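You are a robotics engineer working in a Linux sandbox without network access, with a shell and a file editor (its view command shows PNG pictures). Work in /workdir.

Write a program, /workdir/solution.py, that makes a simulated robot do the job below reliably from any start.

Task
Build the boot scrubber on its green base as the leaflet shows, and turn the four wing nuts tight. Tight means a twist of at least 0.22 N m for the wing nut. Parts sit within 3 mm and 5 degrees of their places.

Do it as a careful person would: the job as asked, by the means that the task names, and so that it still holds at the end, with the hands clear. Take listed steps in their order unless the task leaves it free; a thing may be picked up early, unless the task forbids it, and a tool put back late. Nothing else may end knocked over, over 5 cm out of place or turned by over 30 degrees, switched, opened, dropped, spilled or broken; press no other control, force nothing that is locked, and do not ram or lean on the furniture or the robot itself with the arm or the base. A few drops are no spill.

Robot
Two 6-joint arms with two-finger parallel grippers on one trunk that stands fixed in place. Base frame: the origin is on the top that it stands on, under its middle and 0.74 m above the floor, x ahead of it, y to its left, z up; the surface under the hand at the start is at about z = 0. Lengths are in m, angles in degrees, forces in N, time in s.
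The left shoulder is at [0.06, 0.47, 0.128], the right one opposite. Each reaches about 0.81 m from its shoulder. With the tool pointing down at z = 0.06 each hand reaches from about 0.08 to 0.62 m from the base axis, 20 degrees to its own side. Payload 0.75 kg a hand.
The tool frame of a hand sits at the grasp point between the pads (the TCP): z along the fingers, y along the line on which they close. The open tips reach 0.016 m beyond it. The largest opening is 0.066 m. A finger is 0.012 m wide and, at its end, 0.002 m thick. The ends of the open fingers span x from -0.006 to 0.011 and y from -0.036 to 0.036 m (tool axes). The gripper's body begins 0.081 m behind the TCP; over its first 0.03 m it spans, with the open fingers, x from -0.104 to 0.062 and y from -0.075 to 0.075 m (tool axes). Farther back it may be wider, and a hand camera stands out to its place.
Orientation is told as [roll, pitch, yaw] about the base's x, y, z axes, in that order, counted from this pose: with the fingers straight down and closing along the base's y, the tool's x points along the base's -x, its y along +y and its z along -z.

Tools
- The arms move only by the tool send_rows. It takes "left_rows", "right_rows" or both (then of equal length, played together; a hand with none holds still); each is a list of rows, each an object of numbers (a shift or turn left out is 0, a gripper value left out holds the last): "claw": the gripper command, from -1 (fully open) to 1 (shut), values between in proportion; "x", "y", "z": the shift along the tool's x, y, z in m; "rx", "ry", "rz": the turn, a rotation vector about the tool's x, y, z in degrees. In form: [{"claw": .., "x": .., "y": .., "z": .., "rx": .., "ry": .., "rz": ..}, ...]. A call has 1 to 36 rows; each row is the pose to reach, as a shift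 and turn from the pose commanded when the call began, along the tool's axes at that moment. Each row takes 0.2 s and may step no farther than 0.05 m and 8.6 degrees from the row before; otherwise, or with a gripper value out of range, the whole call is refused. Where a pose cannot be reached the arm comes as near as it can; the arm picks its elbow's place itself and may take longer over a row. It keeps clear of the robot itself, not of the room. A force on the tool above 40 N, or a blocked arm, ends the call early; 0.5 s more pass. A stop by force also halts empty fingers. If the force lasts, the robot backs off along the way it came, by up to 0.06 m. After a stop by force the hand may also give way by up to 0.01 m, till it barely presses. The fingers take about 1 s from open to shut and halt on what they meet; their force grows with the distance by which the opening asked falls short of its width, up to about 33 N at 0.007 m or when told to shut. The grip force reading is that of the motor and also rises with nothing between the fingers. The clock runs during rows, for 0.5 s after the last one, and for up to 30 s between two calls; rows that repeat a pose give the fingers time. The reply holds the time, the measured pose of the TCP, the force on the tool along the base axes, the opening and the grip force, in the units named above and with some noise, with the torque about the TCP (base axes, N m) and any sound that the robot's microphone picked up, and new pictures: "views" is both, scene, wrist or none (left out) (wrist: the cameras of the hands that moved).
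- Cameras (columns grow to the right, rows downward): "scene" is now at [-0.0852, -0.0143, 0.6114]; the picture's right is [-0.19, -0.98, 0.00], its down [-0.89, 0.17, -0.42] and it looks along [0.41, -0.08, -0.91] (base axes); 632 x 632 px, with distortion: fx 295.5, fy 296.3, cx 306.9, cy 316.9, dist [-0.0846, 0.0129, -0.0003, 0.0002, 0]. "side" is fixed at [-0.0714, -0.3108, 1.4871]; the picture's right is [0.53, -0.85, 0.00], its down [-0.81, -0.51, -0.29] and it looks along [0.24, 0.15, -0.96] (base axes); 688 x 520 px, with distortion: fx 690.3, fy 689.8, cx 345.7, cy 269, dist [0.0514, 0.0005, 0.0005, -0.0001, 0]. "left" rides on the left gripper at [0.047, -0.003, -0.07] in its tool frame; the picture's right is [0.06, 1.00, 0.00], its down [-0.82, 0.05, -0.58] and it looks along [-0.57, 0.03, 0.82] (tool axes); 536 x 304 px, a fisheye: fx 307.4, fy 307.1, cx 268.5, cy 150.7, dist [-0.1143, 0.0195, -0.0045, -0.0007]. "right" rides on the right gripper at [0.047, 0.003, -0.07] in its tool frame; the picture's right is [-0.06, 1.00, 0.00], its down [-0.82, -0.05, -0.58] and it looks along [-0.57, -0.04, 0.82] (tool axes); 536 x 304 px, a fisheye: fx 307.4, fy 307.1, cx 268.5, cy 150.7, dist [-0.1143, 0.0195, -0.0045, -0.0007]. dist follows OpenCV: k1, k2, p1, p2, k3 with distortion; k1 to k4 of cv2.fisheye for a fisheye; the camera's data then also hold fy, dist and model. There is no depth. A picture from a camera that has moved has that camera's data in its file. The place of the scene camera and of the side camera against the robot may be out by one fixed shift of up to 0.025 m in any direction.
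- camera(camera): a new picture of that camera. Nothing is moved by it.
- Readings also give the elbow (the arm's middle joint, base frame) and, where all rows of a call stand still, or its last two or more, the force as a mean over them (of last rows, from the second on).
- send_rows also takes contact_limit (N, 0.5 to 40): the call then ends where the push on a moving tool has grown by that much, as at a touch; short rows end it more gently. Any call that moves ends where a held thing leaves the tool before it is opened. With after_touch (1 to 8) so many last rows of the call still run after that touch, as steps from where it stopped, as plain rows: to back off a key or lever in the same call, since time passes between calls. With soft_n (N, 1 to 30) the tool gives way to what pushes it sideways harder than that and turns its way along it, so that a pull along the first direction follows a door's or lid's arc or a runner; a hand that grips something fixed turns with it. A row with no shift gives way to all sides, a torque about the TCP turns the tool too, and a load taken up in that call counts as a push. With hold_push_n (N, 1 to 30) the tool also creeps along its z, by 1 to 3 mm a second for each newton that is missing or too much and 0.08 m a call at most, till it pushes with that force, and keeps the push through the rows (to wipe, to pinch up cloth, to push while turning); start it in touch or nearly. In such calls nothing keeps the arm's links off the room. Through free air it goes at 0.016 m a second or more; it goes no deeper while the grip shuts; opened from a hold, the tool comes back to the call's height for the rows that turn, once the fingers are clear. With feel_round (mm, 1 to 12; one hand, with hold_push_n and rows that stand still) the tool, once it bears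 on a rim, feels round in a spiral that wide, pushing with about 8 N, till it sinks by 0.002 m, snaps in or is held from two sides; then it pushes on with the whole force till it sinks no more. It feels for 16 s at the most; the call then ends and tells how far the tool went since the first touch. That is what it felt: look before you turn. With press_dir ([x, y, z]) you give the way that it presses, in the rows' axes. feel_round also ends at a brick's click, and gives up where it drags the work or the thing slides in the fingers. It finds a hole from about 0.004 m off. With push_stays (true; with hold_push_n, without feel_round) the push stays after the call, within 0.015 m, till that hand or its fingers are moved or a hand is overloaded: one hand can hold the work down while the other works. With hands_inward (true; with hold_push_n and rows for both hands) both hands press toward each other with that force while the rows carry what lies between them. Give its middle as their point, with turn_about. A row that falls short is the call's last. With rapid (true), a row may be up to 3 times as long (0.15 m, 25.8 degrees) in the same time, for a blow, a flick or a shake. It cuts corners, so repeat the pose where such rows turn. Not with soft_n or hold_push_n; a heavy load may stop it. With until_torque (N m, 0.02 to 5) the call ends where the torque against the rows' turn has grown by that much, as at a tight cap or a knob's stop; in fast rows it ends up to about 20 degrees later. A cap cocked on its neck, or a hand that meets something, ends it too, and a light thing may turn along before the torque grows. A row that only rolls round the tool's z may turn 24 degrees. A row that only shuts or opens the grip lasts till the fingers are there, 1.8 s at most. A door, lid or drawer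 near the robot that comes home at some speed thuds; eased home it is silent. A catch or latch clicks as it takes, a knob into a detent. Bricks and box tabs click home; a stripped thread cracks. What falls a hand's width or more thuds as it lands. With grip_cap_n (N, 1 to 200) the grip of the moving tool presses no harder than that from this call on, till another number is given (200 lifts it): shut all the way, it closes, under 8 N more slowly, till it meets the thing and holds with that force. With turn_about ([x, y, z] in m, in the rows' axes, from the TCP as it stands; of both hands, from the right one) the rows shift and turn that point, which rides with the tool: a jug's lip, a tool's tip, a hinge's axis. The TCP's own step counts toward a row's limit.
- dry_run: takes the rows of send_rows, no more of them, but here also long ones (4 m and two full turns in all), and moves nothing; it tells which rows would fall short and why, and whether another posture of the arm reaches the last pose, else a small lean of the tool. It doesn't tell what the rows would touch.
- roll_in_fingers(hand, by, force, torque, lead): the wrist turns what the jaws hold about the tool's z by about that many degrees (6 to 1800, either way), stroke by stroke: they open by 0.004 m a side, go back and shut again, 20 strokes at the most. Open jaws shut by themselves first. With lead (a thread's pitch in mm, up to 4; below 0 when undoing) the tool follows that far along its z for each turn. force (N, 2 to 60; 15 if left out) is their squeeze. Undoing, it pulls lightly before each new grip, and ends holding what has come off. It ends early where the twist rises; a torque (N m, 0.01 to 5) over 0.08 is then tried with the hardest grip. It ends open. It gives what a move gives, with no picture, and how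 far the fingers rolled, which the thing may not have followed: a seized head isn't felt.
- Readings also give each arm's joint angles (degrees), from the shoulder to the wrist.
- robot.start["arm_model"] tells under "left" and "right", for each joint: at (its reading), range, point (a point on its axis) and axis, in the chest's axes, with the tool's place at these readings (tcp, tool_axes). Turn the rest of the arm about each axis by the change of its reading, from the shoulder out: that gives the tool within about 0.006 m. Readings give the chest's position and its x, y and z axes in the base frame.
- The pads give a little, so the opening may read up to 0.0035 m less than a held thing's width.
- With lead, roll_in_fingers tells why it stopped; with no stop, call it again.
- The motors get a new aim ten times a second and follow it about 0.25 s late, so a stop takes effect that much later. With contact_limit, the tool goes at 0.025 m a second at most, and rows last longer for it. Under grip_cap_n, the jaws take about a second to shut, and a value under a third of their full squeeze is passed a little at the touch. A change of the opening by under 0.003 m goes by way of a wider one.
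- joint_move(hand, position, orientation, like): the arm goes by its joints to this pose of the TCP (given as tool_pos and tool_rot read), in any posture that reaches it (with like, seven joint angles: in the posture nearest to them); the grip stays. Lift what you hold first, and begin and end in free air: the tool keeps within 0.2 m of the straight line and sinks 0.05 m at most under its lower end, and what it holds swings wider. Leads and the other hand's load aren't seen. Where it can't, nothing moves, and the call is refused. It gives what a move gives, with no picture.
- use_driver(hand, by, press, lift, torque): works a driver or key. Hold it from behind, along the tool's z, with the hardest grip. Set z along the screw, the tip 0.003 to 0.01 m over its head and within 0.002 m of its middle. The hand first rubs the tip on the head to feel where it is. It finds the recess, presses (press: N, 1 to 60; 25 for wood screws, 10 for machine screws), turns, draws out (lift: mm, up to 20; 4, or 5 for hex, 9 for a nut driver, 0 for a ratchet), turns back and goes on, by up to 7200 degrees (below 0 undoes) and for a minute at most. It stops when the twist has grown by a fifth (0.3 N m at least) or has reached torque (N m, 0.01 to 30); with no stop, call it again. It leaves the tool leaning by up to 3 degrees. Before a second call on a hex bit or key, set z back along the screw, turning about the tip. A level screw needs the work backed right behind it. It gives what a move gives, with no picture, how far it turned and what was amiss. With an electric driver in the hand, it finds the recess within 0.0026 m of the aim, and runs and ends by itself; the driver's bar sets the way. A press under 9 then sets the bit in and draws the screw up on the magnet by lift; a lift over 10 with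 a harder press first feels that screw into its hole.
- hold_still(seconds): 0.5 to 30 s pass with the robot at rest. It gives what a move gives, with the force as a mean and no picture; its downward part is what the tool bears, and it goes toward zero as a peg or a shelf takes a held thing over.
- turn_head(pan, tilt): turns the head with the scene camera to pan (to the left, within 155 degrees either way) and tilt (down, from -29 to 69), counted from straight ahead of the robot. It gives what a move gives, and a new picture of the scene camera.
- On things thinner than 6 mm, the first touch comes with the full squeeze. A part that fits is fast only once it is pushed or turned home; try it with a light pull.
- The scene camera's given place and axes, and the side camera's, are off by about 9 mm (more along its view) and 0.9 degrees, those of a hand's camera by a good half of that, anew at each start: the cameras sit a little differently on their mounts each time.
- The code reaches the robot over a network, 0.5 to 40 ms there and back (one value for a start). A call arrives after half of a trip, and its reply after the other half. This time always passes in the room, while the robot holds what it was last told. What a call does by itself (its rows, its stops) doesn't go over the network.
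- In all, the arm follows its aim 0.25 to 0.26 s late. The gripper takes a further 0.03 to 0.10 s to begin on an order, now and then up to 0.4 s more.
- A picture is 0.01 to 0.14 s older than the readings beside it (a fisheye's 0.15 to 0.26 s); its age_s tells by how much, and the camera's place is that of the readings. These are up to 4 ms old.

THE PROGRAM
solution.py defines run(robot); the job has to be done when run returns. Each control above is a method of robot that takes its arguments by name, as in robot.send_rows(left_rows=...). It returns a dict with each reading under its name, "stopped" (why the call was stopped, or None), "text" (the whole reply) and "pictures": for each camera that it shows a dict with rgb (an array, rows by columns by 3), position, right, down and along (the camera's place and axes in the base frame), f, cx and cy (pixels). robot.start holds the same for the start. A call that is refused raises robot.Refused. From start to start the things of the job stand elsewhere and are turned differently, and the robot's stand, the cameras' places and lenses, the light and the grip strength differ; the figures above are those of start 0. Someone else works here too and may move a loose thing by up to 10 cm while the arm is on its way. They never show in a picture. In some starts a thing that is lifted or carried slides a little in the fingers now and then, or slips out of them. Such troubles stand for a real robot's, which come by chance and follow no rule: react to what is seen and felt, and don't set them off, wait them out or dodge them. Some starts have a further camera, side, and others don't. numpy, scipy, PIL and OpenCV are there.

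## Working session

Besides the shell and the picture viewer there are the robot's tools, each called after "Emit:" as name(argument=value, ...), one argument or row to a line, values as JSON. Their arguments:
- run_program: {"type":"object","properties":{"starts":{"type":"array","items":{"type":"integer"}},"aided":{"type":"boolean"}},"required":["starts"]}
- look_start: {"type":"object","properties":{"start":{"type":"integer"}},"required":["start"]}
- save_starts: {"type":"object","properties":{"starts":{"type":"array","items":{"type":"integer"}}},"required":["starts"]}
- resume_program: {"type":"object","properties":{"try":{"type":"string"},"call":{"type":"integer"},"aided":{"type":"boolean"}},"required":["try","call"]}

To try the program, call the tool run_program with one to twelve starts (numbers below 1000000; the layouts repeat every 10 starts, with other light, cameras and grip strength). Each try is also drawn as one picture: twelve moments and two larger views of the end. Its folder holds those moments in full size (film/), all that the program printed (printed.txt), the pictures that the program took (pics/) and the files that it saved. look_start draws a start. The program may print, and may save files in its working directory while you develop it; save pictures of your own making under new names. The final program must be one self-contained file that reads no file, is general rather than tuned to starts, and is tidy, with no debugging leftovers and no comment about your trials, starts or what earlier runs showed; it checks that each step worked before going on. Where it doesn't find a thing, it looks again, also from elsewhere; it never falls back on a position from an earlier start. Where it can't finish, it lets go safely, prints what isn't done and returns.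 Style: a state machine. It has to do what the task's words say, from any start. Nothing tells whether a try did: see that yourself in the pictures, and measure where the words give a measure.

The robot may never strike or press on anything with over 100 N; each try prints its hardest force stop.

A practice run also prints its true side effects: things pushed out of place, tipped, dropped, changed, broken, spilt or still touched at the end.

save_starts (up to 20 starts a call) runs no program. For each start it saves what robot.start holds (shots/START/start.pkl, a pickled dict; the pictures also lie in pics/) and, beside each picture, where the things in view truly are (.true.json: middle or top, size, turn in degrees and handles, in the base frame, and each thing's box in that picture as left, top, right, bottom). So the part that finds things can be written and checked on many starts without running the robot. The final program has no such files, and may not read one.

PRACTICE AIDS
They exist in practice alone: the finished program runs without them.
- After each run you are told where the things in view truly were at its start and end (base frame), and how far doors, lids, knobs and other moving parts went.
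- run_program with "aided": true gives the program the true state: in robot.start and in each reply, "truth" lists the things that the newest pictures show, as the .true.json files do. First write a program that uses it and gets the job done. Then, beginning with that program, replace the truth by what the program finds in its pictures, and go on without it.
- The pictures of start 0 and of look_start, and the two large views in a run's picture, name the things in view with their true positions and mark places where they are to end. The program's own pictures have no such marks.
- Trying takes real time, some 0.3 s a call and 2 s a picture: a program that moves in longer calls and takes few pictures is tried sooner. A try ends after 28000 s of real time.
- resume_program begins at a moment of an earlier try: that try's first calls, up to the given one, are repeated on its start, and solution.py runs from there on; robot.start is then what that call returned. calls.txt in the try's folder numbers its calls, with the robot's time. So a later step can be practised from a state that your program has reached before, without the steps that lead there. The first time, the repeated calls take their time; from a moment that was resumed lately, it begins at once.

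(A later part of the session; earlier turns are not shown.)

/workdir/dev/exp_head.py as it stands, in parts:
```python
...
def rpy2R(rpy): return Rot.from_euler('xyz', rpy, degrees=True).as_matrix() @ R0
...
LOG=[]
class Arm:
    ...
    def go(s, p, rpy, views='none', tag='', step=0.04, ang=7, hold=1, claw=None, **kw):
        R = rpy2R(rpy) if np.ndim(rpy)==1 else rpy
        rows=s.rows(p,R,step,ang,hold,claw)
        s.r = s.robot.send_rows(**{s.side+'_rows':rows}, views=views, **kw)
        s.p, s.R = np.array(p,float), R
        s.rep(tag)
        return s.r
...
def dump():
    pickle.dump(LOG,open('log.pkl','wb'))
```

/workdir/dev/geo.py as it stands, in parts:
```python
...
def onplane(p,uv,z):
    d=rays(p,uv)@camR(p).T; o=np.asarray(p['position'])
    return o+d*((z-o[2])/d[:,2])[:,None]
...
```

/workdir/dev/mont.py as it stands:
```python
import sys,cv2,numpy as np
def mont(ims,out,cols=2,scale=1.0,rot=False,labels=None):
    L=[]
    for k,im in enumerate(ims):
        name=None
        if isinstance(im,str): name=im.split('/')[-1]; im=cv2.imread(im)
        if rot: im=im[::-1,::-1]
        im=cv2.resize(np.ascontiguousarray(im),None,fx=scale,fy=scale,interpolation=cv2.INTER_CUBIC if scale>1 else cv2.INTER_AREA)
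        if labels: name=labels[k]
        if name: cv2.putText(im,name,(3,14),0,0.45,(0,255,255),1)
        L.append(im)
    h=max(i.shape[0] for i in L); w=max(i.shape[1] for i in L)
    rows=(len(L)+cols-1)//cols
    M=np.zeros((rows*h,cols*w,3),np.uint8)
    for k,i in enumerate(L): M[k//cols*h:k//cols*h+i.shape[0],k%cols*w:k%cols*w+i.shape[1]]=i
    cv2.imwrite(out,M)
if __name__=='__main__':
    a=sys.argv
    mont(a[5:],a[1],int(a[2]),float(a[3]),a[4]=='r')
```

View /workdir/v/m.png

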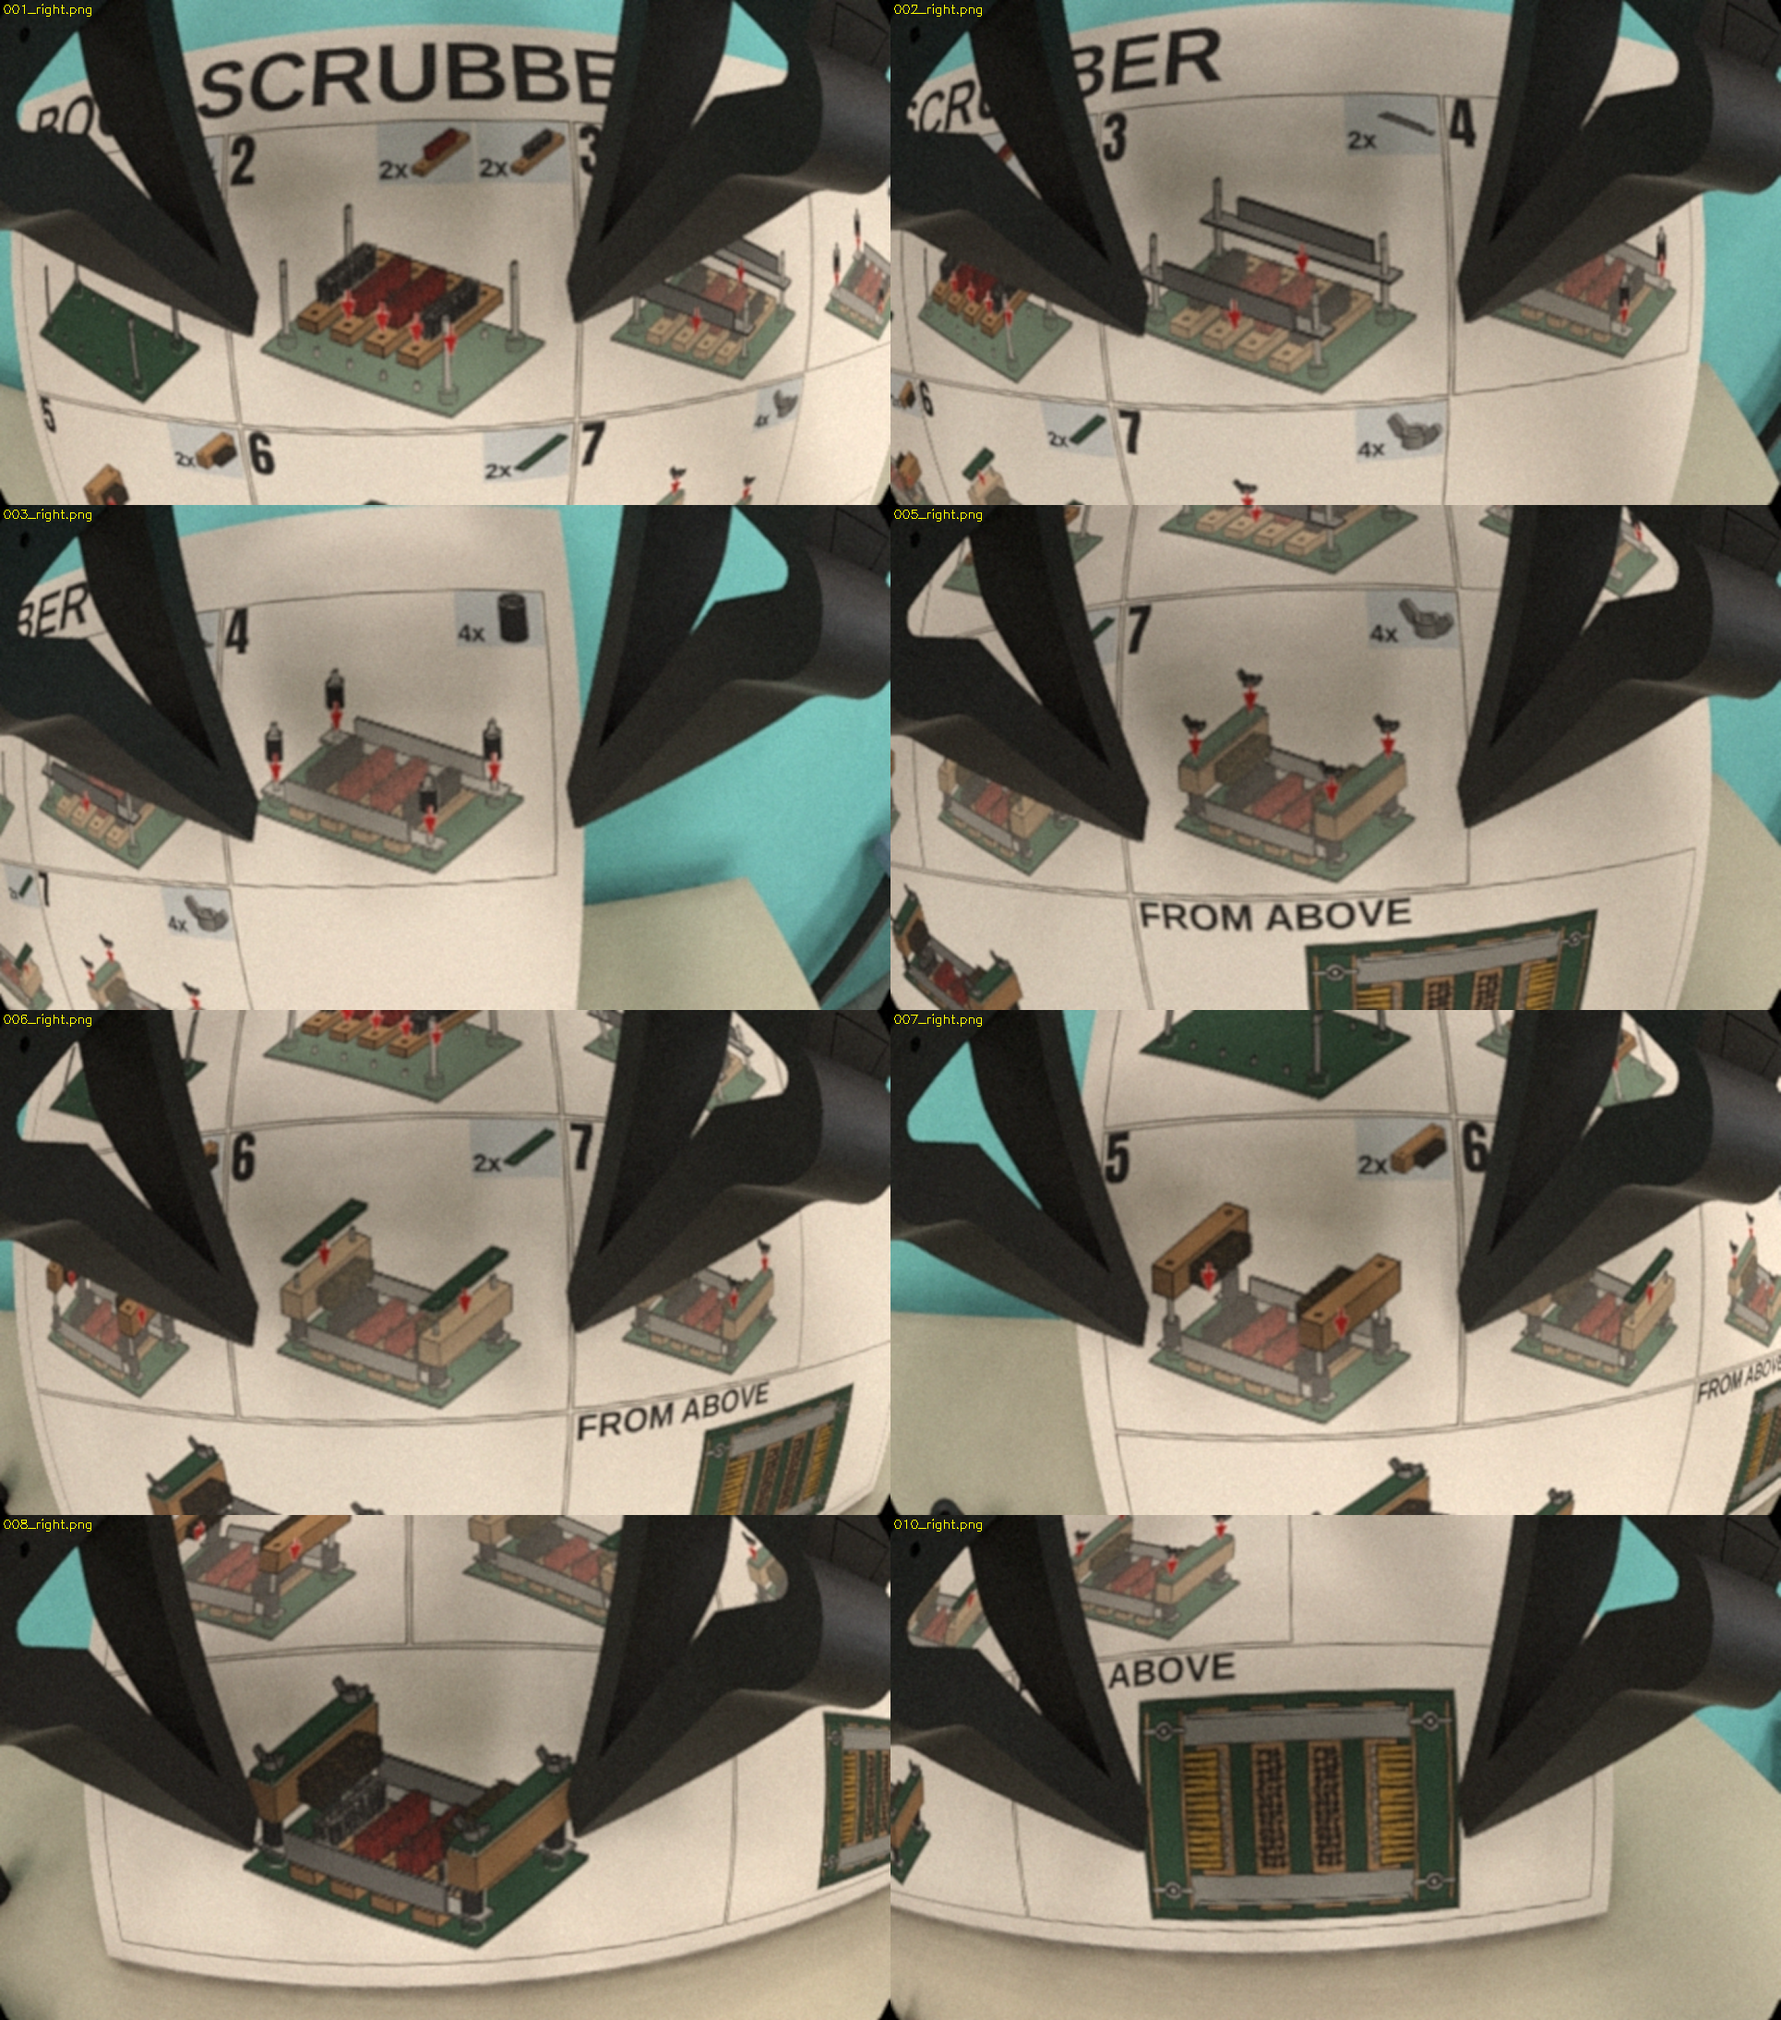

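View /workdir/v/m2.png

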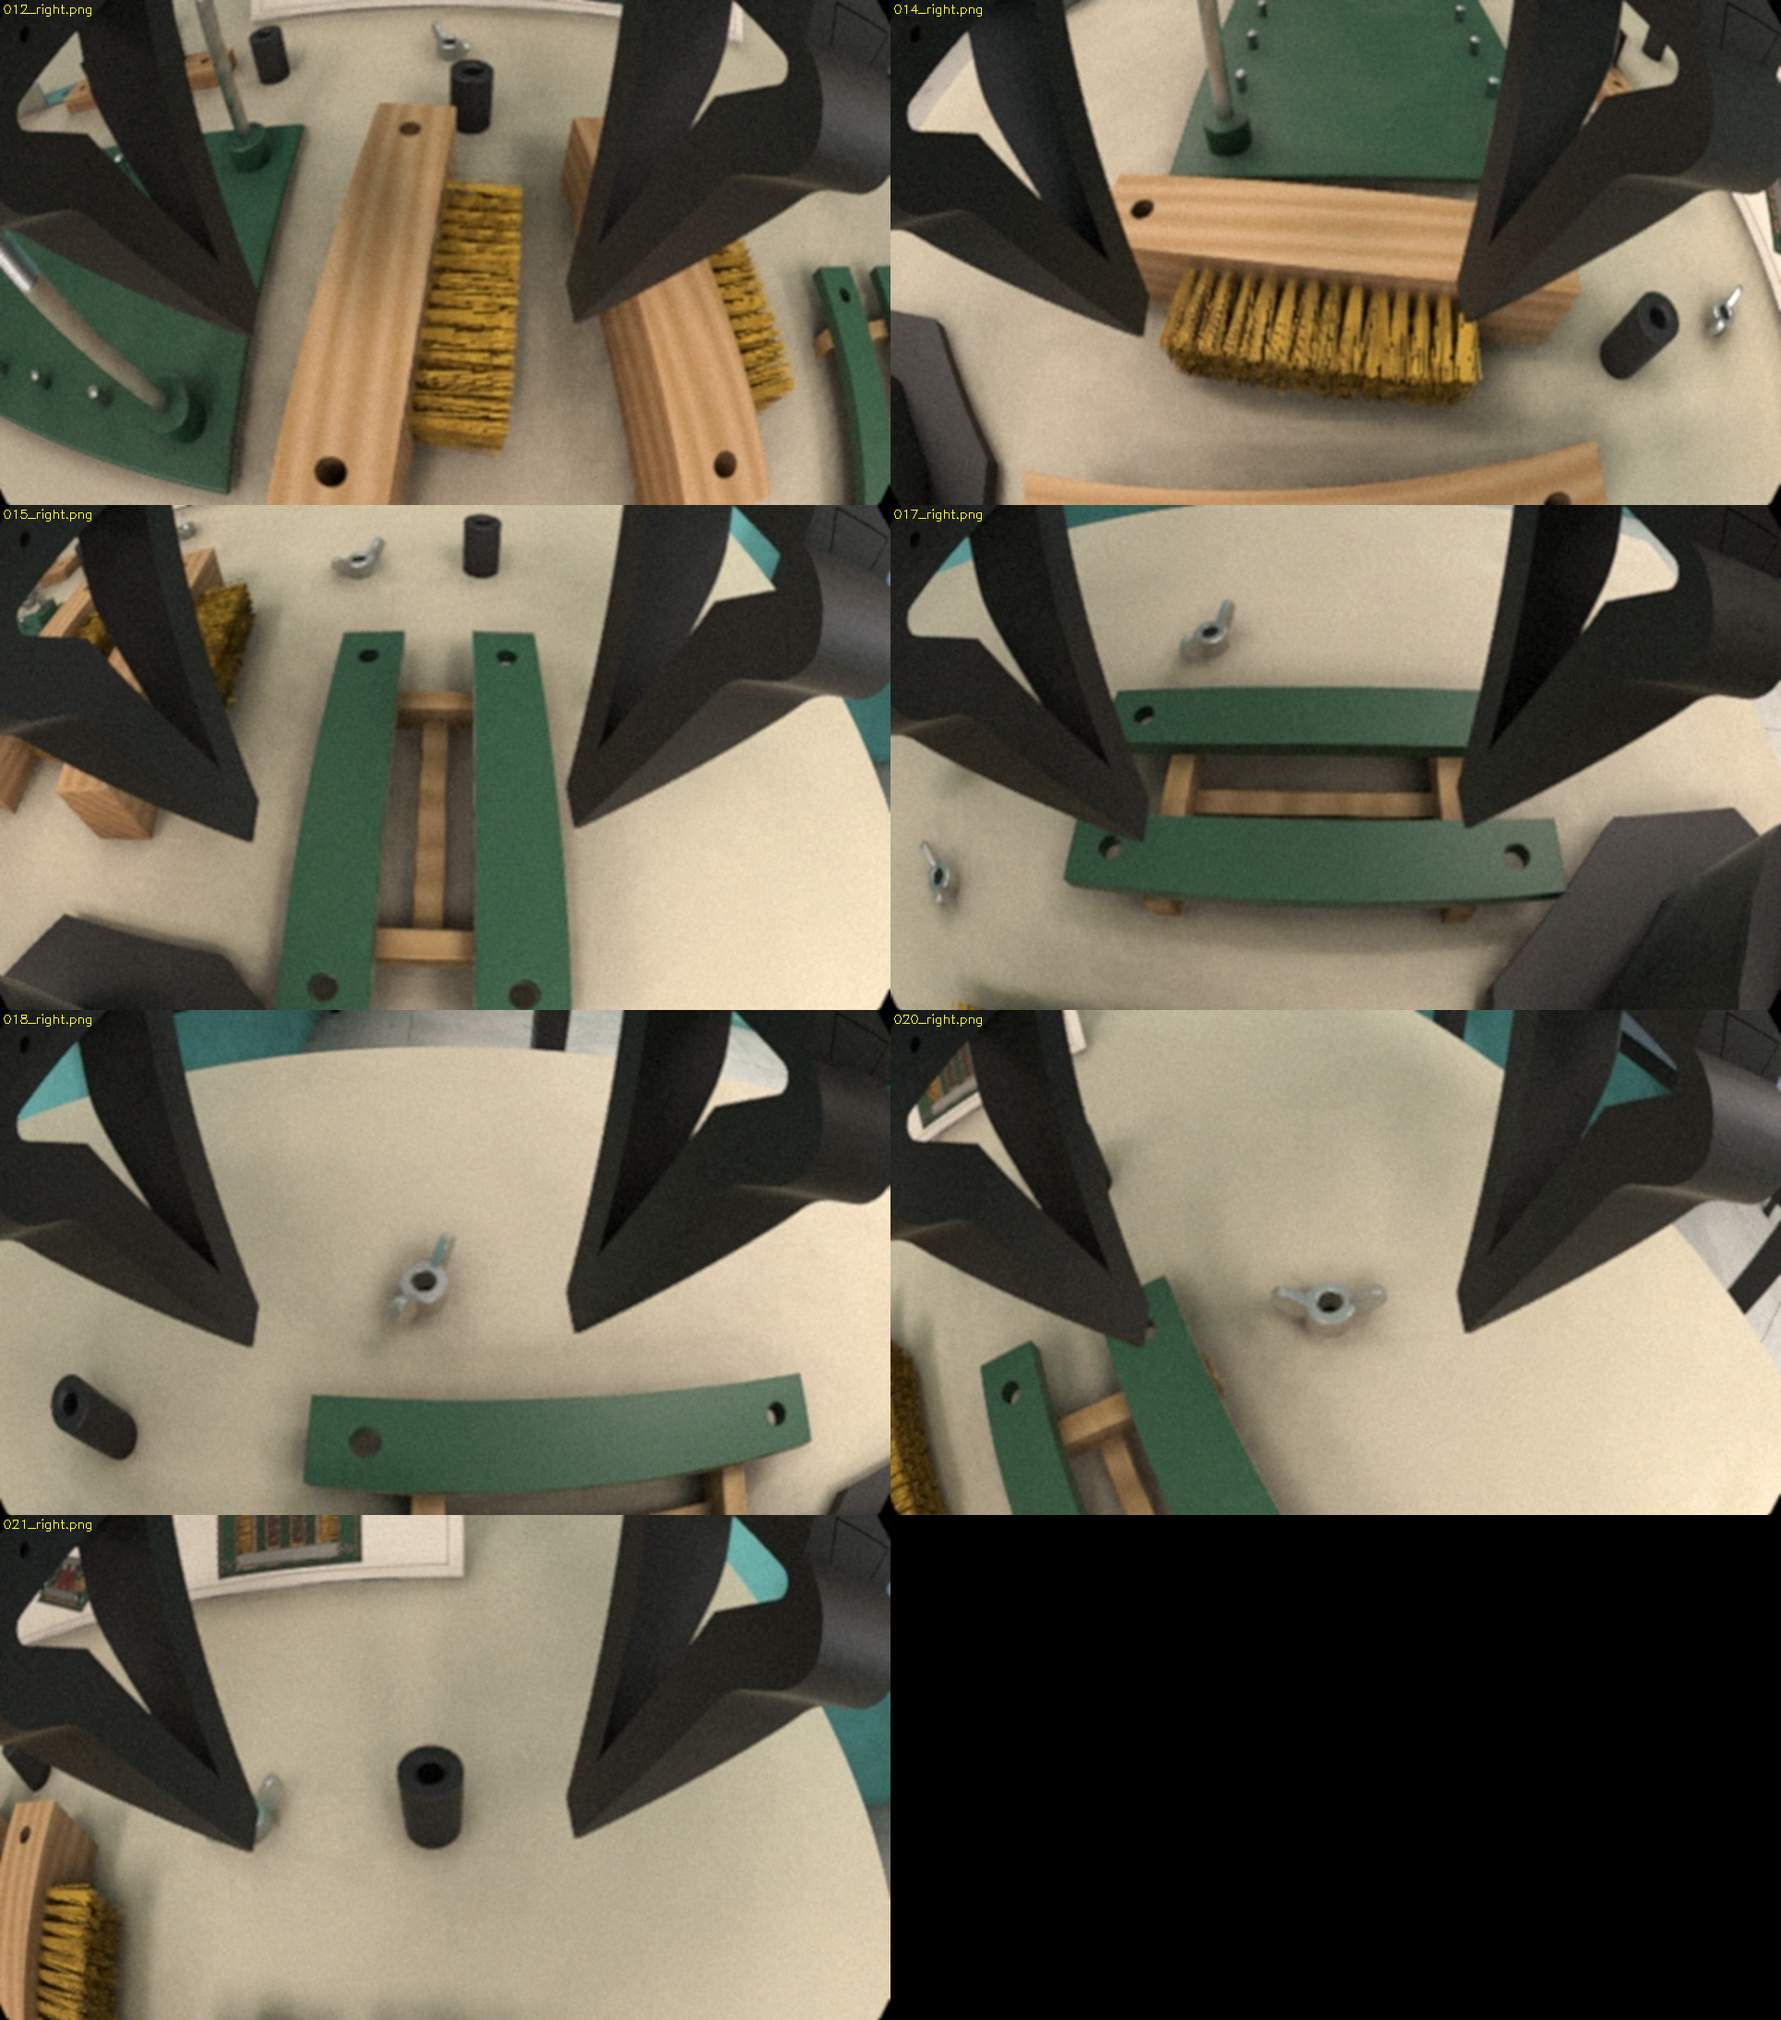

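View /workdir/v/m3.png

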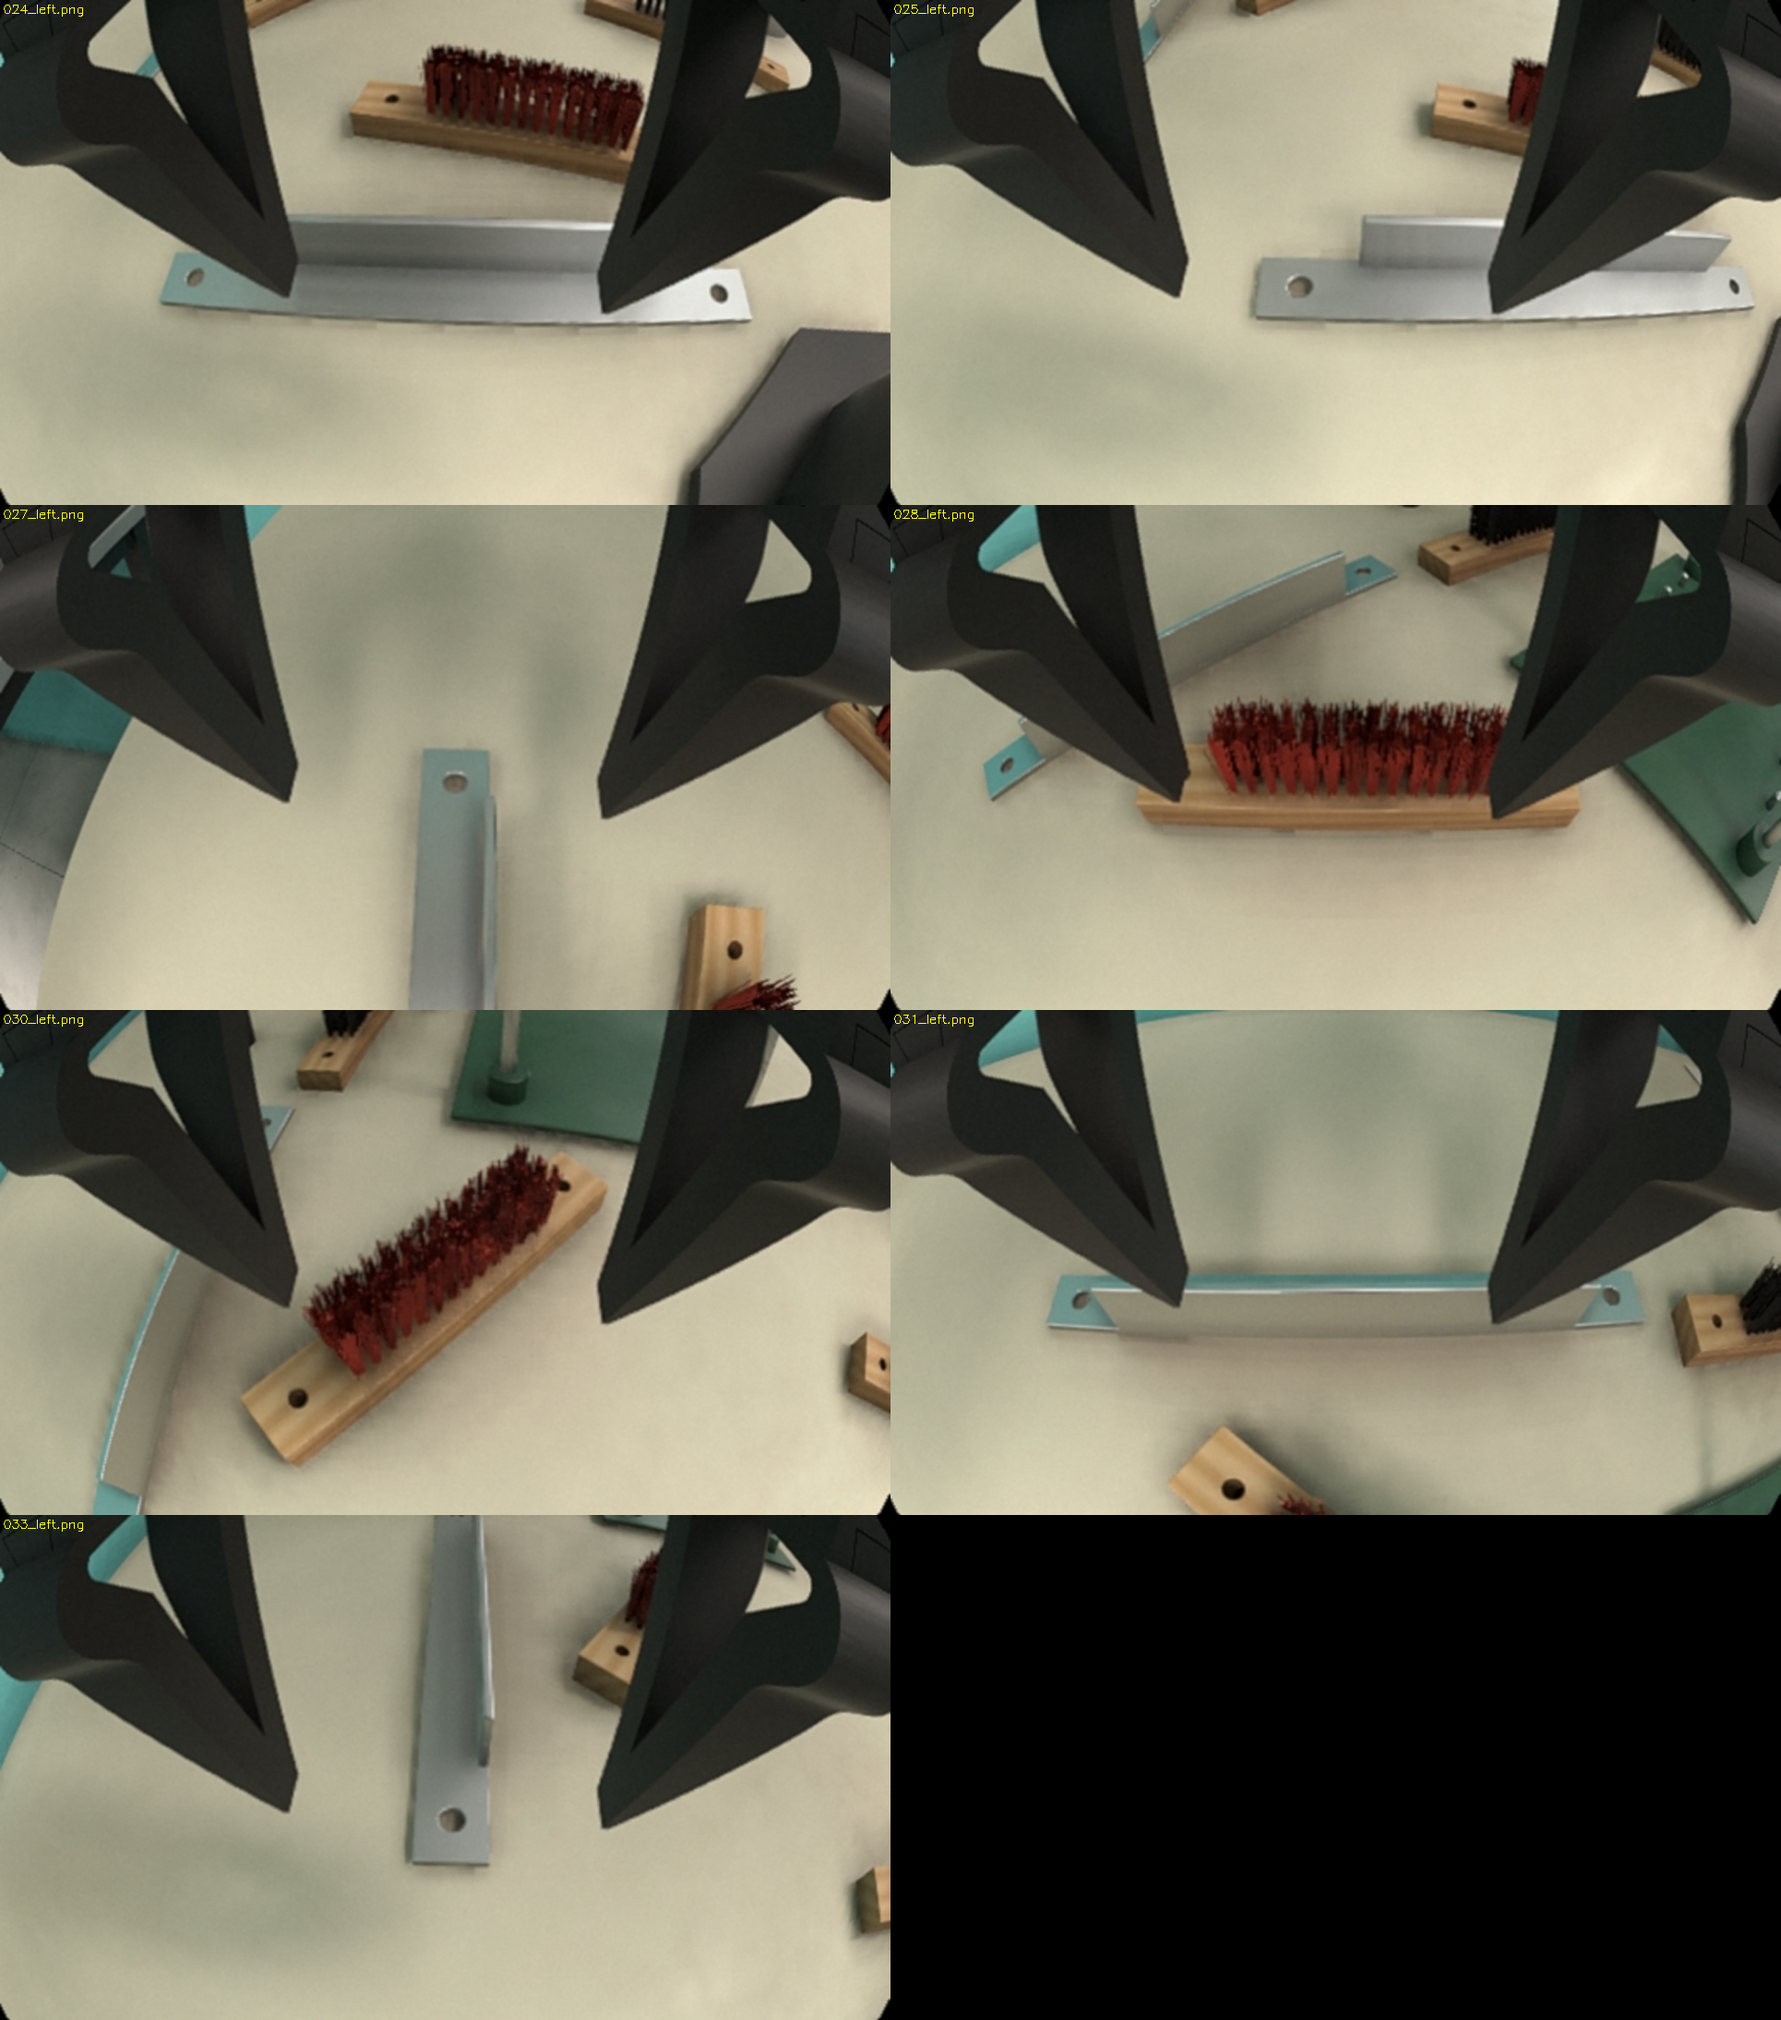

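```bash
cd /workdir/dev
python3 -c "
from geo import *
import json,glob
for i in range(10):
  for k in (i,i+10):
    s=pickle.load(open(f'../shots/{k}/start.pkl','rb'))
    p=s['pictures']['scene']; im=p['rgb'].astype(float)
    r,g,b=im[...,0],im[...,1],im[...,2]
    m=((g>1.2*r)&(g>1.1*b)&(g<130)&(g>30)).astype(np.uint8)
    m=cv2.morphologyEx(m,cv2.MORPH_OPEN,np.ones((3,3)))
    n,lab,st,c=cv2.connectedComponentsWithStats(m)
    for j in np.argsort(-st[1:,4])[:3]+1:
        v,u=np.nonzero(lab==j); P=onplane(p,np.c_[u,v],0.008)[:,:2]
        (cx,cy),(w,h),a=cv2.minAreaRect((P*1000).astype(np.float32))
        if 150<min(w,h)<220 and 240<max(w,h)<320:
            if w>h: a+=90
            a=(a+90)%180-90
            c=np.array([cx,cy])/1e3; Rm=Rot.from_euler('z',a,degrees=True).as_matrix()[:2,:2]
            d=[min(np.hypot(*(c+Rm@[sx*0.07,sy*0.115]-[0.06,ss*0.47])) for ss in (1,-1)) for sx in (1,-1) for sy in (1,-1)]
            print(k,c.round(3),round(a,1),round(min(w,h)),round(max(w,h)),np.round(d,3))
print(onplane(pickle.load(open('../shots/0/start.pkl','rb'))['pictures']['side'],[(245,367),(222,367)],0))
for i in range(7,10):
    seen={}
    for f in glob.glob(f'/workdir/shots/{i}/pics/*.true.json'):
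        for t in json.load(open(f))['things']:
            seen[(t['name'],tuple(t['centre']))]=t
    print('start',i,[(seen[k]['name'][:6],*seen[k]['centre'][:2],seen[k]['yaw']) for k in sorted(seen)])
"
```

```text
0 [ 0.309 -0.165] -0.2 186 265 [0.527 0.37  0.456 0.26 ]
10 [ 0.313 -0.143] -0.2 190 274 [0.547 0.386 0.479 0.28 ]
1 [0.276 0.097] -0.8 194 274 [0.387 0.533 0.296 0.475]
11 [0.252 0.096] -0.4 184 262 [0.37  0.521 0.286 0.468]
2 [ 0.325 -0.042] 0.3 190 270 [0.519 0.459 0.442 0.369]
12 [ 0.321 -0.049] -0.8 189 269 [0.523 0.449 0.446 0.361]
3 [0.304 0.139] -0.3 190 271 [0.381 0.545 0.277 0.478]
13 [0.3  0.16] -1.1 190 273 [0.369 0.526 0.259 0.456]
4 [0.312 0.029] -0.3 187 267 [0.459 0.5   0.373 0.425]
14 [0.344 0.076] 0.3 196 277 [0.45  0.559 0.351 0.482]
5 [0.357 0.033] -1.1 195 274 [0.49  0.532 0.394 0.45 ]
15 [0.316 0.042] -0.8 187 267 [0.454 0.512 0.365 0.438]
6 [0.313 0.156] 0.7 193 272 [0.378 0.537 0.27  0.468]
16 [0.331 0.153] 0.1 192 271 [0.397 0.551 0.285 0.477]
7 [0.31  0.089] 0.4 192 272 [0.415 0.548 0.321 0.479]
17 [0.333 0.112] 1.1 191 274 [0.418 0.582 0.317 0.509]
8 [ 0.341 -0.148] -0.3 195 276 [0.561 0.407 0.486 0.295]
18 [ 0.305 -0.116] 0.8 186 267 [0.565 0.397 0.499 0.296]
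9 [0.326 0.053] -0.1 185 267 [0.452 0.528 0.36  0.453]
19 [0.335 0.076] 0.8 191 273 [0.442 0.553 0.346 0.477]
[[ 0.00534849 -0.00779599  0.        ]
 [-0.02061963  0.03418217  0.        ]]
start 7 [('black ', 0.307, 0.317, -84.0), ('black ', 0.443, 0.384, 177.0), ('cover ', 0.256, -0.354, -114.0), ('cover ', 0.28, -0.302, -114.0), ('red so', 0.322, 0.497, -97.0), ('red so', 0.563, 0.312, 169.0), ('scrape', 0.221, 0.598, 18.0), ('scrape', 0.493, 0.456, 91.0), ('spacer', 0.415, -0.313, 75.0), ('spacer', 0.472, -0.1, -44.0), ('spacer', 0.477, -0.371, 164.0), ('spacer', 0.566, 0.12, 169.0), ('wing n', 0.389, -0.177, 146.0), ('wing n', 0.489, 0.174, -100.0), ('yellow', 0.263, -0.181, -97.0), ('yellow', 0.32, -0.085, -92.0)]
start 8 [('black ', 0.238, 0.037, -74.0), ('black ', 0.289, 0.185, -91.0), ('cover ', 0.305, -0.584, -90.0), ('cover ', 0.305, -0.526, -90.0), ('red so', 0.101, 0.263, 133.0), ('red so', 0.422, 0.221, 1.0), ('scrape', 0.489, 0.11, -100.0), ('scrape', 0.583, 0.052, -99.0), ('spacer', 0.169, -0.577, 129.0), ('spacer', 0.423, -0.322, -29.0), ('spacer', 0.454, -0.49, -96.0), ('spacer', 0.472, -0.353, -6.0), ('wing n', 0.438, -0.444, 176.0), ('wing n', 0.526, -0.115, 38.0), ('yellow', 0.264, -0.351, -81.0), ('yellow', 0.31, -0.453, -95.0)]
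start 9 [('black ', 0.316, 0.406, 94.0), ('black ', 0.333, 0.247, -94.0), ('cover ', 0.301, -0.381, -90.0), ('cover ', 0.301, -0.323, -90.0), ('red so', 0.246, 0.317, -88.0), ('red so', 0.282, 0.503, 53.0), ('scrape', 0.46, 0.376, -90.0), ('scrape', 0.598, 0.319, -98.0), ('spacer', 0.257, -0.447, 78.0), ('spacer', 0.463, -0.069, -168.0), ('spacer', 0.468, 0.015, 57.0), ('spacer', 0.588, 0.06, 65.0), ('wing n', 0.492, 0.108, 45.0), ('wing n', 0.5, 0.059, 168.0), ('yellow', 0.275, -0.241, 82.0), ('yellow', 0.341, -0.141, 92.0)]
```

```bash
cd /workdir/dev && cat > e3.py <<'EOF'
CAM=np.array([0.047,0,-0.07]); ALONG=np.array([-0.574,0,0.819])
def look(A,P,dist,rpy,tag,off=0.0):
    R=rpy2R(rpy)
    a=Rot.from_rotvec([0,off,0],degrees=True).apply(ALONG)
    p=np.asarray(P)-R@(a*dist+CAM)
    return A.go(p,rpy,views='wrist',tag=tag,hold=2)
def run(robot):
    R=Arm(robot,'right'); L=Arm(robot,'left')
    rng=np.random.default_rng(0)
    C=np.array([0.32,0.045,0.03])
    L.go([0.3,0.45,0.25],[0,0,0])
    for A,s in ((R,-1),(L,1)):
        for yaw in (0,-45*s,-90*s,-135*s,-180*s+s,-120*s,-60*s,0,45*s):
            for k in range(2):
                rpy=[rng.uniform(-8,8),rng.uniform(-8,8),yaw]
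                Rm=rpy2R(rpy)
                p=C+np.array([rng.uniform(-.02,.02),0.08*s+rng.uniform(-.03,.03),rng.uniform(0.14,0.2)])+Rm[:,0]*0.06
                A.go(p,rpy,views='wrist',tag='cal',hold=2)
        # small steps
        A.go([0.27,0.045+0.1*s,0.18],[0,0,0],views='wrist',tag='step0',hold=2)
        for ax in (0,1):
            for d in (2,2,2,2,-2,-2,-2,-2):
                v=np.zeros(3); v[ax]=d*1e-3
                A.go(A.p+v,A.R,views='wrist',tag='step',hold=2)
        A.go([0.3,0.45*s,0.25],[0,0,0])
    # one hand seen by the other
    L.go([0.3,0.14,0.25],[0,0,0])
    R.go([0.3,-0.15,0.3],[0,0,90])
    R.go([0.3,-0.1,0.3],[0,-55,90],views='both',tag='hand',hold=2)
    for yaw in (-90,-180+1):
        L.go([0.3,0.14,0.25],[0,0,yaw])
        r=robot.camera(camera='right'); r.update({k:v for k,v in L.r.items() if k.startswith('left')}); LOG.append(('hand','right',R.p,R.R,r))
    L.go([0.3,0.14,0.25],[0,0,-90],claw=1,hold=5)
    L.go([0.3,0.14,0.25],[0,0,0],claw=1,views='wrist')
    r=robot.camera(camera='right'); print({k:v for k,v in r.items() if k!='pictures'}); LOG.append(('hand','right',R.p,R.R,r))
    dump()
EOF
cat exp_head.py e3.py > ../solution.py
cd /workdir; python3 -c "
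import pickle,cv2,numpy as np,sys
sys.path.insert(0,'dev')
from mont import mont
ims=[]
for i in range(6):
    s=pickle.load(open(f'shots/{i}/start.pkl','rb'))
    ims.append(s['pictures']['left']['rgb'][...,::-1]);ims.append(s['pictures']['right']['rgb'][...,::-1])
mont(ims,'v/m.png',4,0.8)
"
```

```text
(no output)
```

Emit:
run_program(
  starts=[4],
)

```text
start 4: the program ran to its end; ended at 139 s after 83 calls; force stops 0; side effects: none; picture: runs/004_start4/film.png
truly, at the start (base frame, m): black sole brush middle [0.104, 0.138, 0.023], turned 119.0 degrees; red sole brush middle [0.225, 0.322, 0.023], turned -89.0 degrees; red sole brush middle [0.272, 0.457, 0.023], turned 84.0 degrees; black sole brush middle [0.279, 0.392, 0.023], turned -92.0 degrees; scraper bar middle [0.434, 0.372, 0.016], turned -85.0 degrees; yellow side brush middle [0.265, -0.132, 0.02], turned -90.0 degrees; cover strip middle [0.335, -0.323, 0.018], turned -91.0 degrees; scraper bar middle [0.619, 0.281, 0.016], turned 135.0 degrees; yellow side brush middle [0.271, -0.233, 0.02], turned -103.0 degrees; cover strip middle [0.334, -0.381, 0.018], turned -91.0 degrees; spacer tube middle [0.471, 0.144, 0.018], turned 128.0 degrees; spacer tube middle [0.578, 0.055, 0.018], turned 95.0 degrees; spacer tube middle [0.494, -0.173, 0.018], turned 62.0 degrees; spacer tube middle [0.48, -0.354, 0.018], turned -64.0 degrees; wing nut middle [0.576, 0.134, 0.01], turned 7.0 degrees; wing nut middle [0.465, -0.007, 0.01], turned 90.0 degrees
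truly, at the end (base frame, m): black sole brush middle [0.104, 0.138, 0.023], turned 119.0 degrees; red sole brush middle [0.225, 0.322, 0.023], turned -89.0 degrees; red sole brush middle [0.272, 0.457, 0.023], turned 84.0 degrees; black sole brush middle [0.279, 0.392, 0.023], turned -92.0 degrees; scraper bar middle [0.434, 0.372, 0.016], turned -85.0 degrees; yellow side brush middle [0.265, -0.132, 0.02], turned -90.0 degrees; cover strip middle [0.335, -0.323, 0.018], turned -91.0 degrees; scraper bar middle [0.619, 0.281, 0.016], turned 135.0 degrees; yellow side brush middle [0.271, -0.233, 0.02], turned -103.0 degrees; cover strip middle [0.334, -0.381, 0.018], turned -91.0 degrees; spacer tube middle [0.471, 0.144, 0.018], turned 128.0 degrees; spacer tube middle [0.578, 0.055, 0.018], turned 95.0 degrees; spacer tube middle [0.494, -0.173, 0.018], turned 62.0 degrees; spacer tube middle [0.48, -0.354, 0.018], turned -64.0 degrees; wing nut middle [0.576, 0.134, 0.01], turned 7.0 degrees; wing nut middle [0.465, -0.007, 0.01], turned 90.0 degrees
6] open 0.0659 0.2 stop None
step left t 106.4 cmd [0.27  0.147 0.18 ] err mm [ 1.3 -0.8 -3.2] rot [ 0.3 -0.  -0.1] F [2.5, -4.4, 1.2] T [0.04, 0.06, -0.02] open 0.0659 0.0 stop None
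step left t 107.6 cmd [0.27  0.149 0.18 ] err mm [ 0.4 -1.7 -2.5] rot [ 0.2 -0.  -0.1] F [3.1, -4.9, 1.5] T [0.01, 0.07, 0.02] open 0.0659 0.0 stop None
step left t 108.7 cmd [0.27  0.151 0.18 ] err mm [-0.5 -2.3 -2.7] rot [ 0.2 -0.  -0.1] F [2.8, -4.7, 1.2] T [0.03, 0.07, 0.04] open 0.0659 0.2 stop None
step left t 109.9 cmd [0.27  0.153 0.18 ] err mm [-0.5 -3.1 -2.5] rot [0.2 0.  0. ] F [2.6, -4.5, 1.6] T [0.06, 0.03, 0.05] open 0.0659 0.0 stop None
step left t 111.0 cmd [0.27  0.151 0.18 ] err mm [-0.5 -0.9 -2.5] rot [0.2 0.  0. ] F [0.3, -2.3, -0.1] T [0.0, 0.04, -0.01] open 0.0659 0.1 stop None
step left t 112.1 cmd [0.27  0.149 0.18 ] err mm [-0.5  0.9 -2.3] rot [0.2 0.  0. ] F [-0.4, 1.4, -1.2] T [-0.04, -0.04, 0.02] open 0.0659 0.0 stop None
step left t 113.3 cmd [0.27  0.147 0.18 ] err mm [-0.2  2.2 -0.9] rot [ 0.  -0.2  0. ] F [-2.3, 3.9, -1.4] T [-0.04, -0.02, -0.04] open 0.0659 0.1 stop None
step left t 114.4 cmd [0.27  0.145 0.18 ] err mm [ 0.7  3.  -0.1] rot [-0.1 -0.2 -0. ] F [-2.1, 4.4, -2.1] T [-0.08, 0.03, -0.01] open 0.0659 0.1 stop None
 left t 116.8 cmd [0.3  0.45 0.25] err mm [-4.6  0.3 -8.9] rot [-0.9  0.7  0. ] F [0.4, -0.6, -2.6] T [0.01, -0.07, 0.06] open 0.0659 0.1 stop None
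 left t 119.1 cmd [0.3  0.14 0.25] err mm [-1.6  1.4 -1. ] rot [-0.1 -0.2 -0.3] F [-3.5, 4.3, -3.0] T [-0.04, 0.01, -0.09] open 0.0659 0.1 stop None
 right t 122.4 cmd [ 0.3  -0.15  0.3 ] err mm [ -3.4   4.2 -31.7] rot [ 4.3 -1.3 -0.9] F [-2.4, -3.6, -2.7] T [0.0, 0.02, -0.05] open 0.0659 0.2 stop None
hand right t 125.0 cmd [ 0.3 -0.1  0.3] err mm [ -4.1   9.7 -30.8] rot [ 3.9 -1.2  0.1] F [3.4, 2.9, 1.1] T [-0.05, 0.03, 0.02] open 0.0659 0.0 stop None
 left t 128.3 cmd [0.3  0.14 0.25] err mm [-0.6  0.3  0.6] rot [-0.2 -0.3  0.3] F [-0.1, 0.2, -1.0] T [-0.03, -0.01, 0.06] open 0.0659 0.2 stop None
 left t 131.7 cmd [0.3  0.14 0.25] err mm [-0.5  0.8  0.7] rot [ 0.  -0.2  0.4] F [0.6, -0.9, 0.7] T [0.02, 0.03, 0.08] open 0.0659 0.1 stop None
 left t 135.9 cmd [0.3  0.14 0.25] err mm [-1.4  1.   0.8] rot [ 0.   0.  -0.3] F [-0.7, 1.8, -1.3] T [-0.05, 0.01, -0.06] open 0.0 22.7 stop None
 left t 139.2 cmd [0.3  0.14 0.25] err mm [-1.7  1.1  0.9] rot [ 0.1  0.1 -0.5] F [-3.1, 4.7, -2.3] T [-0.04, -0.03, -0.07] open 0.0 22.9 stop None
{'stopped': None, 'text': 'taken', 'taken': ''}
```

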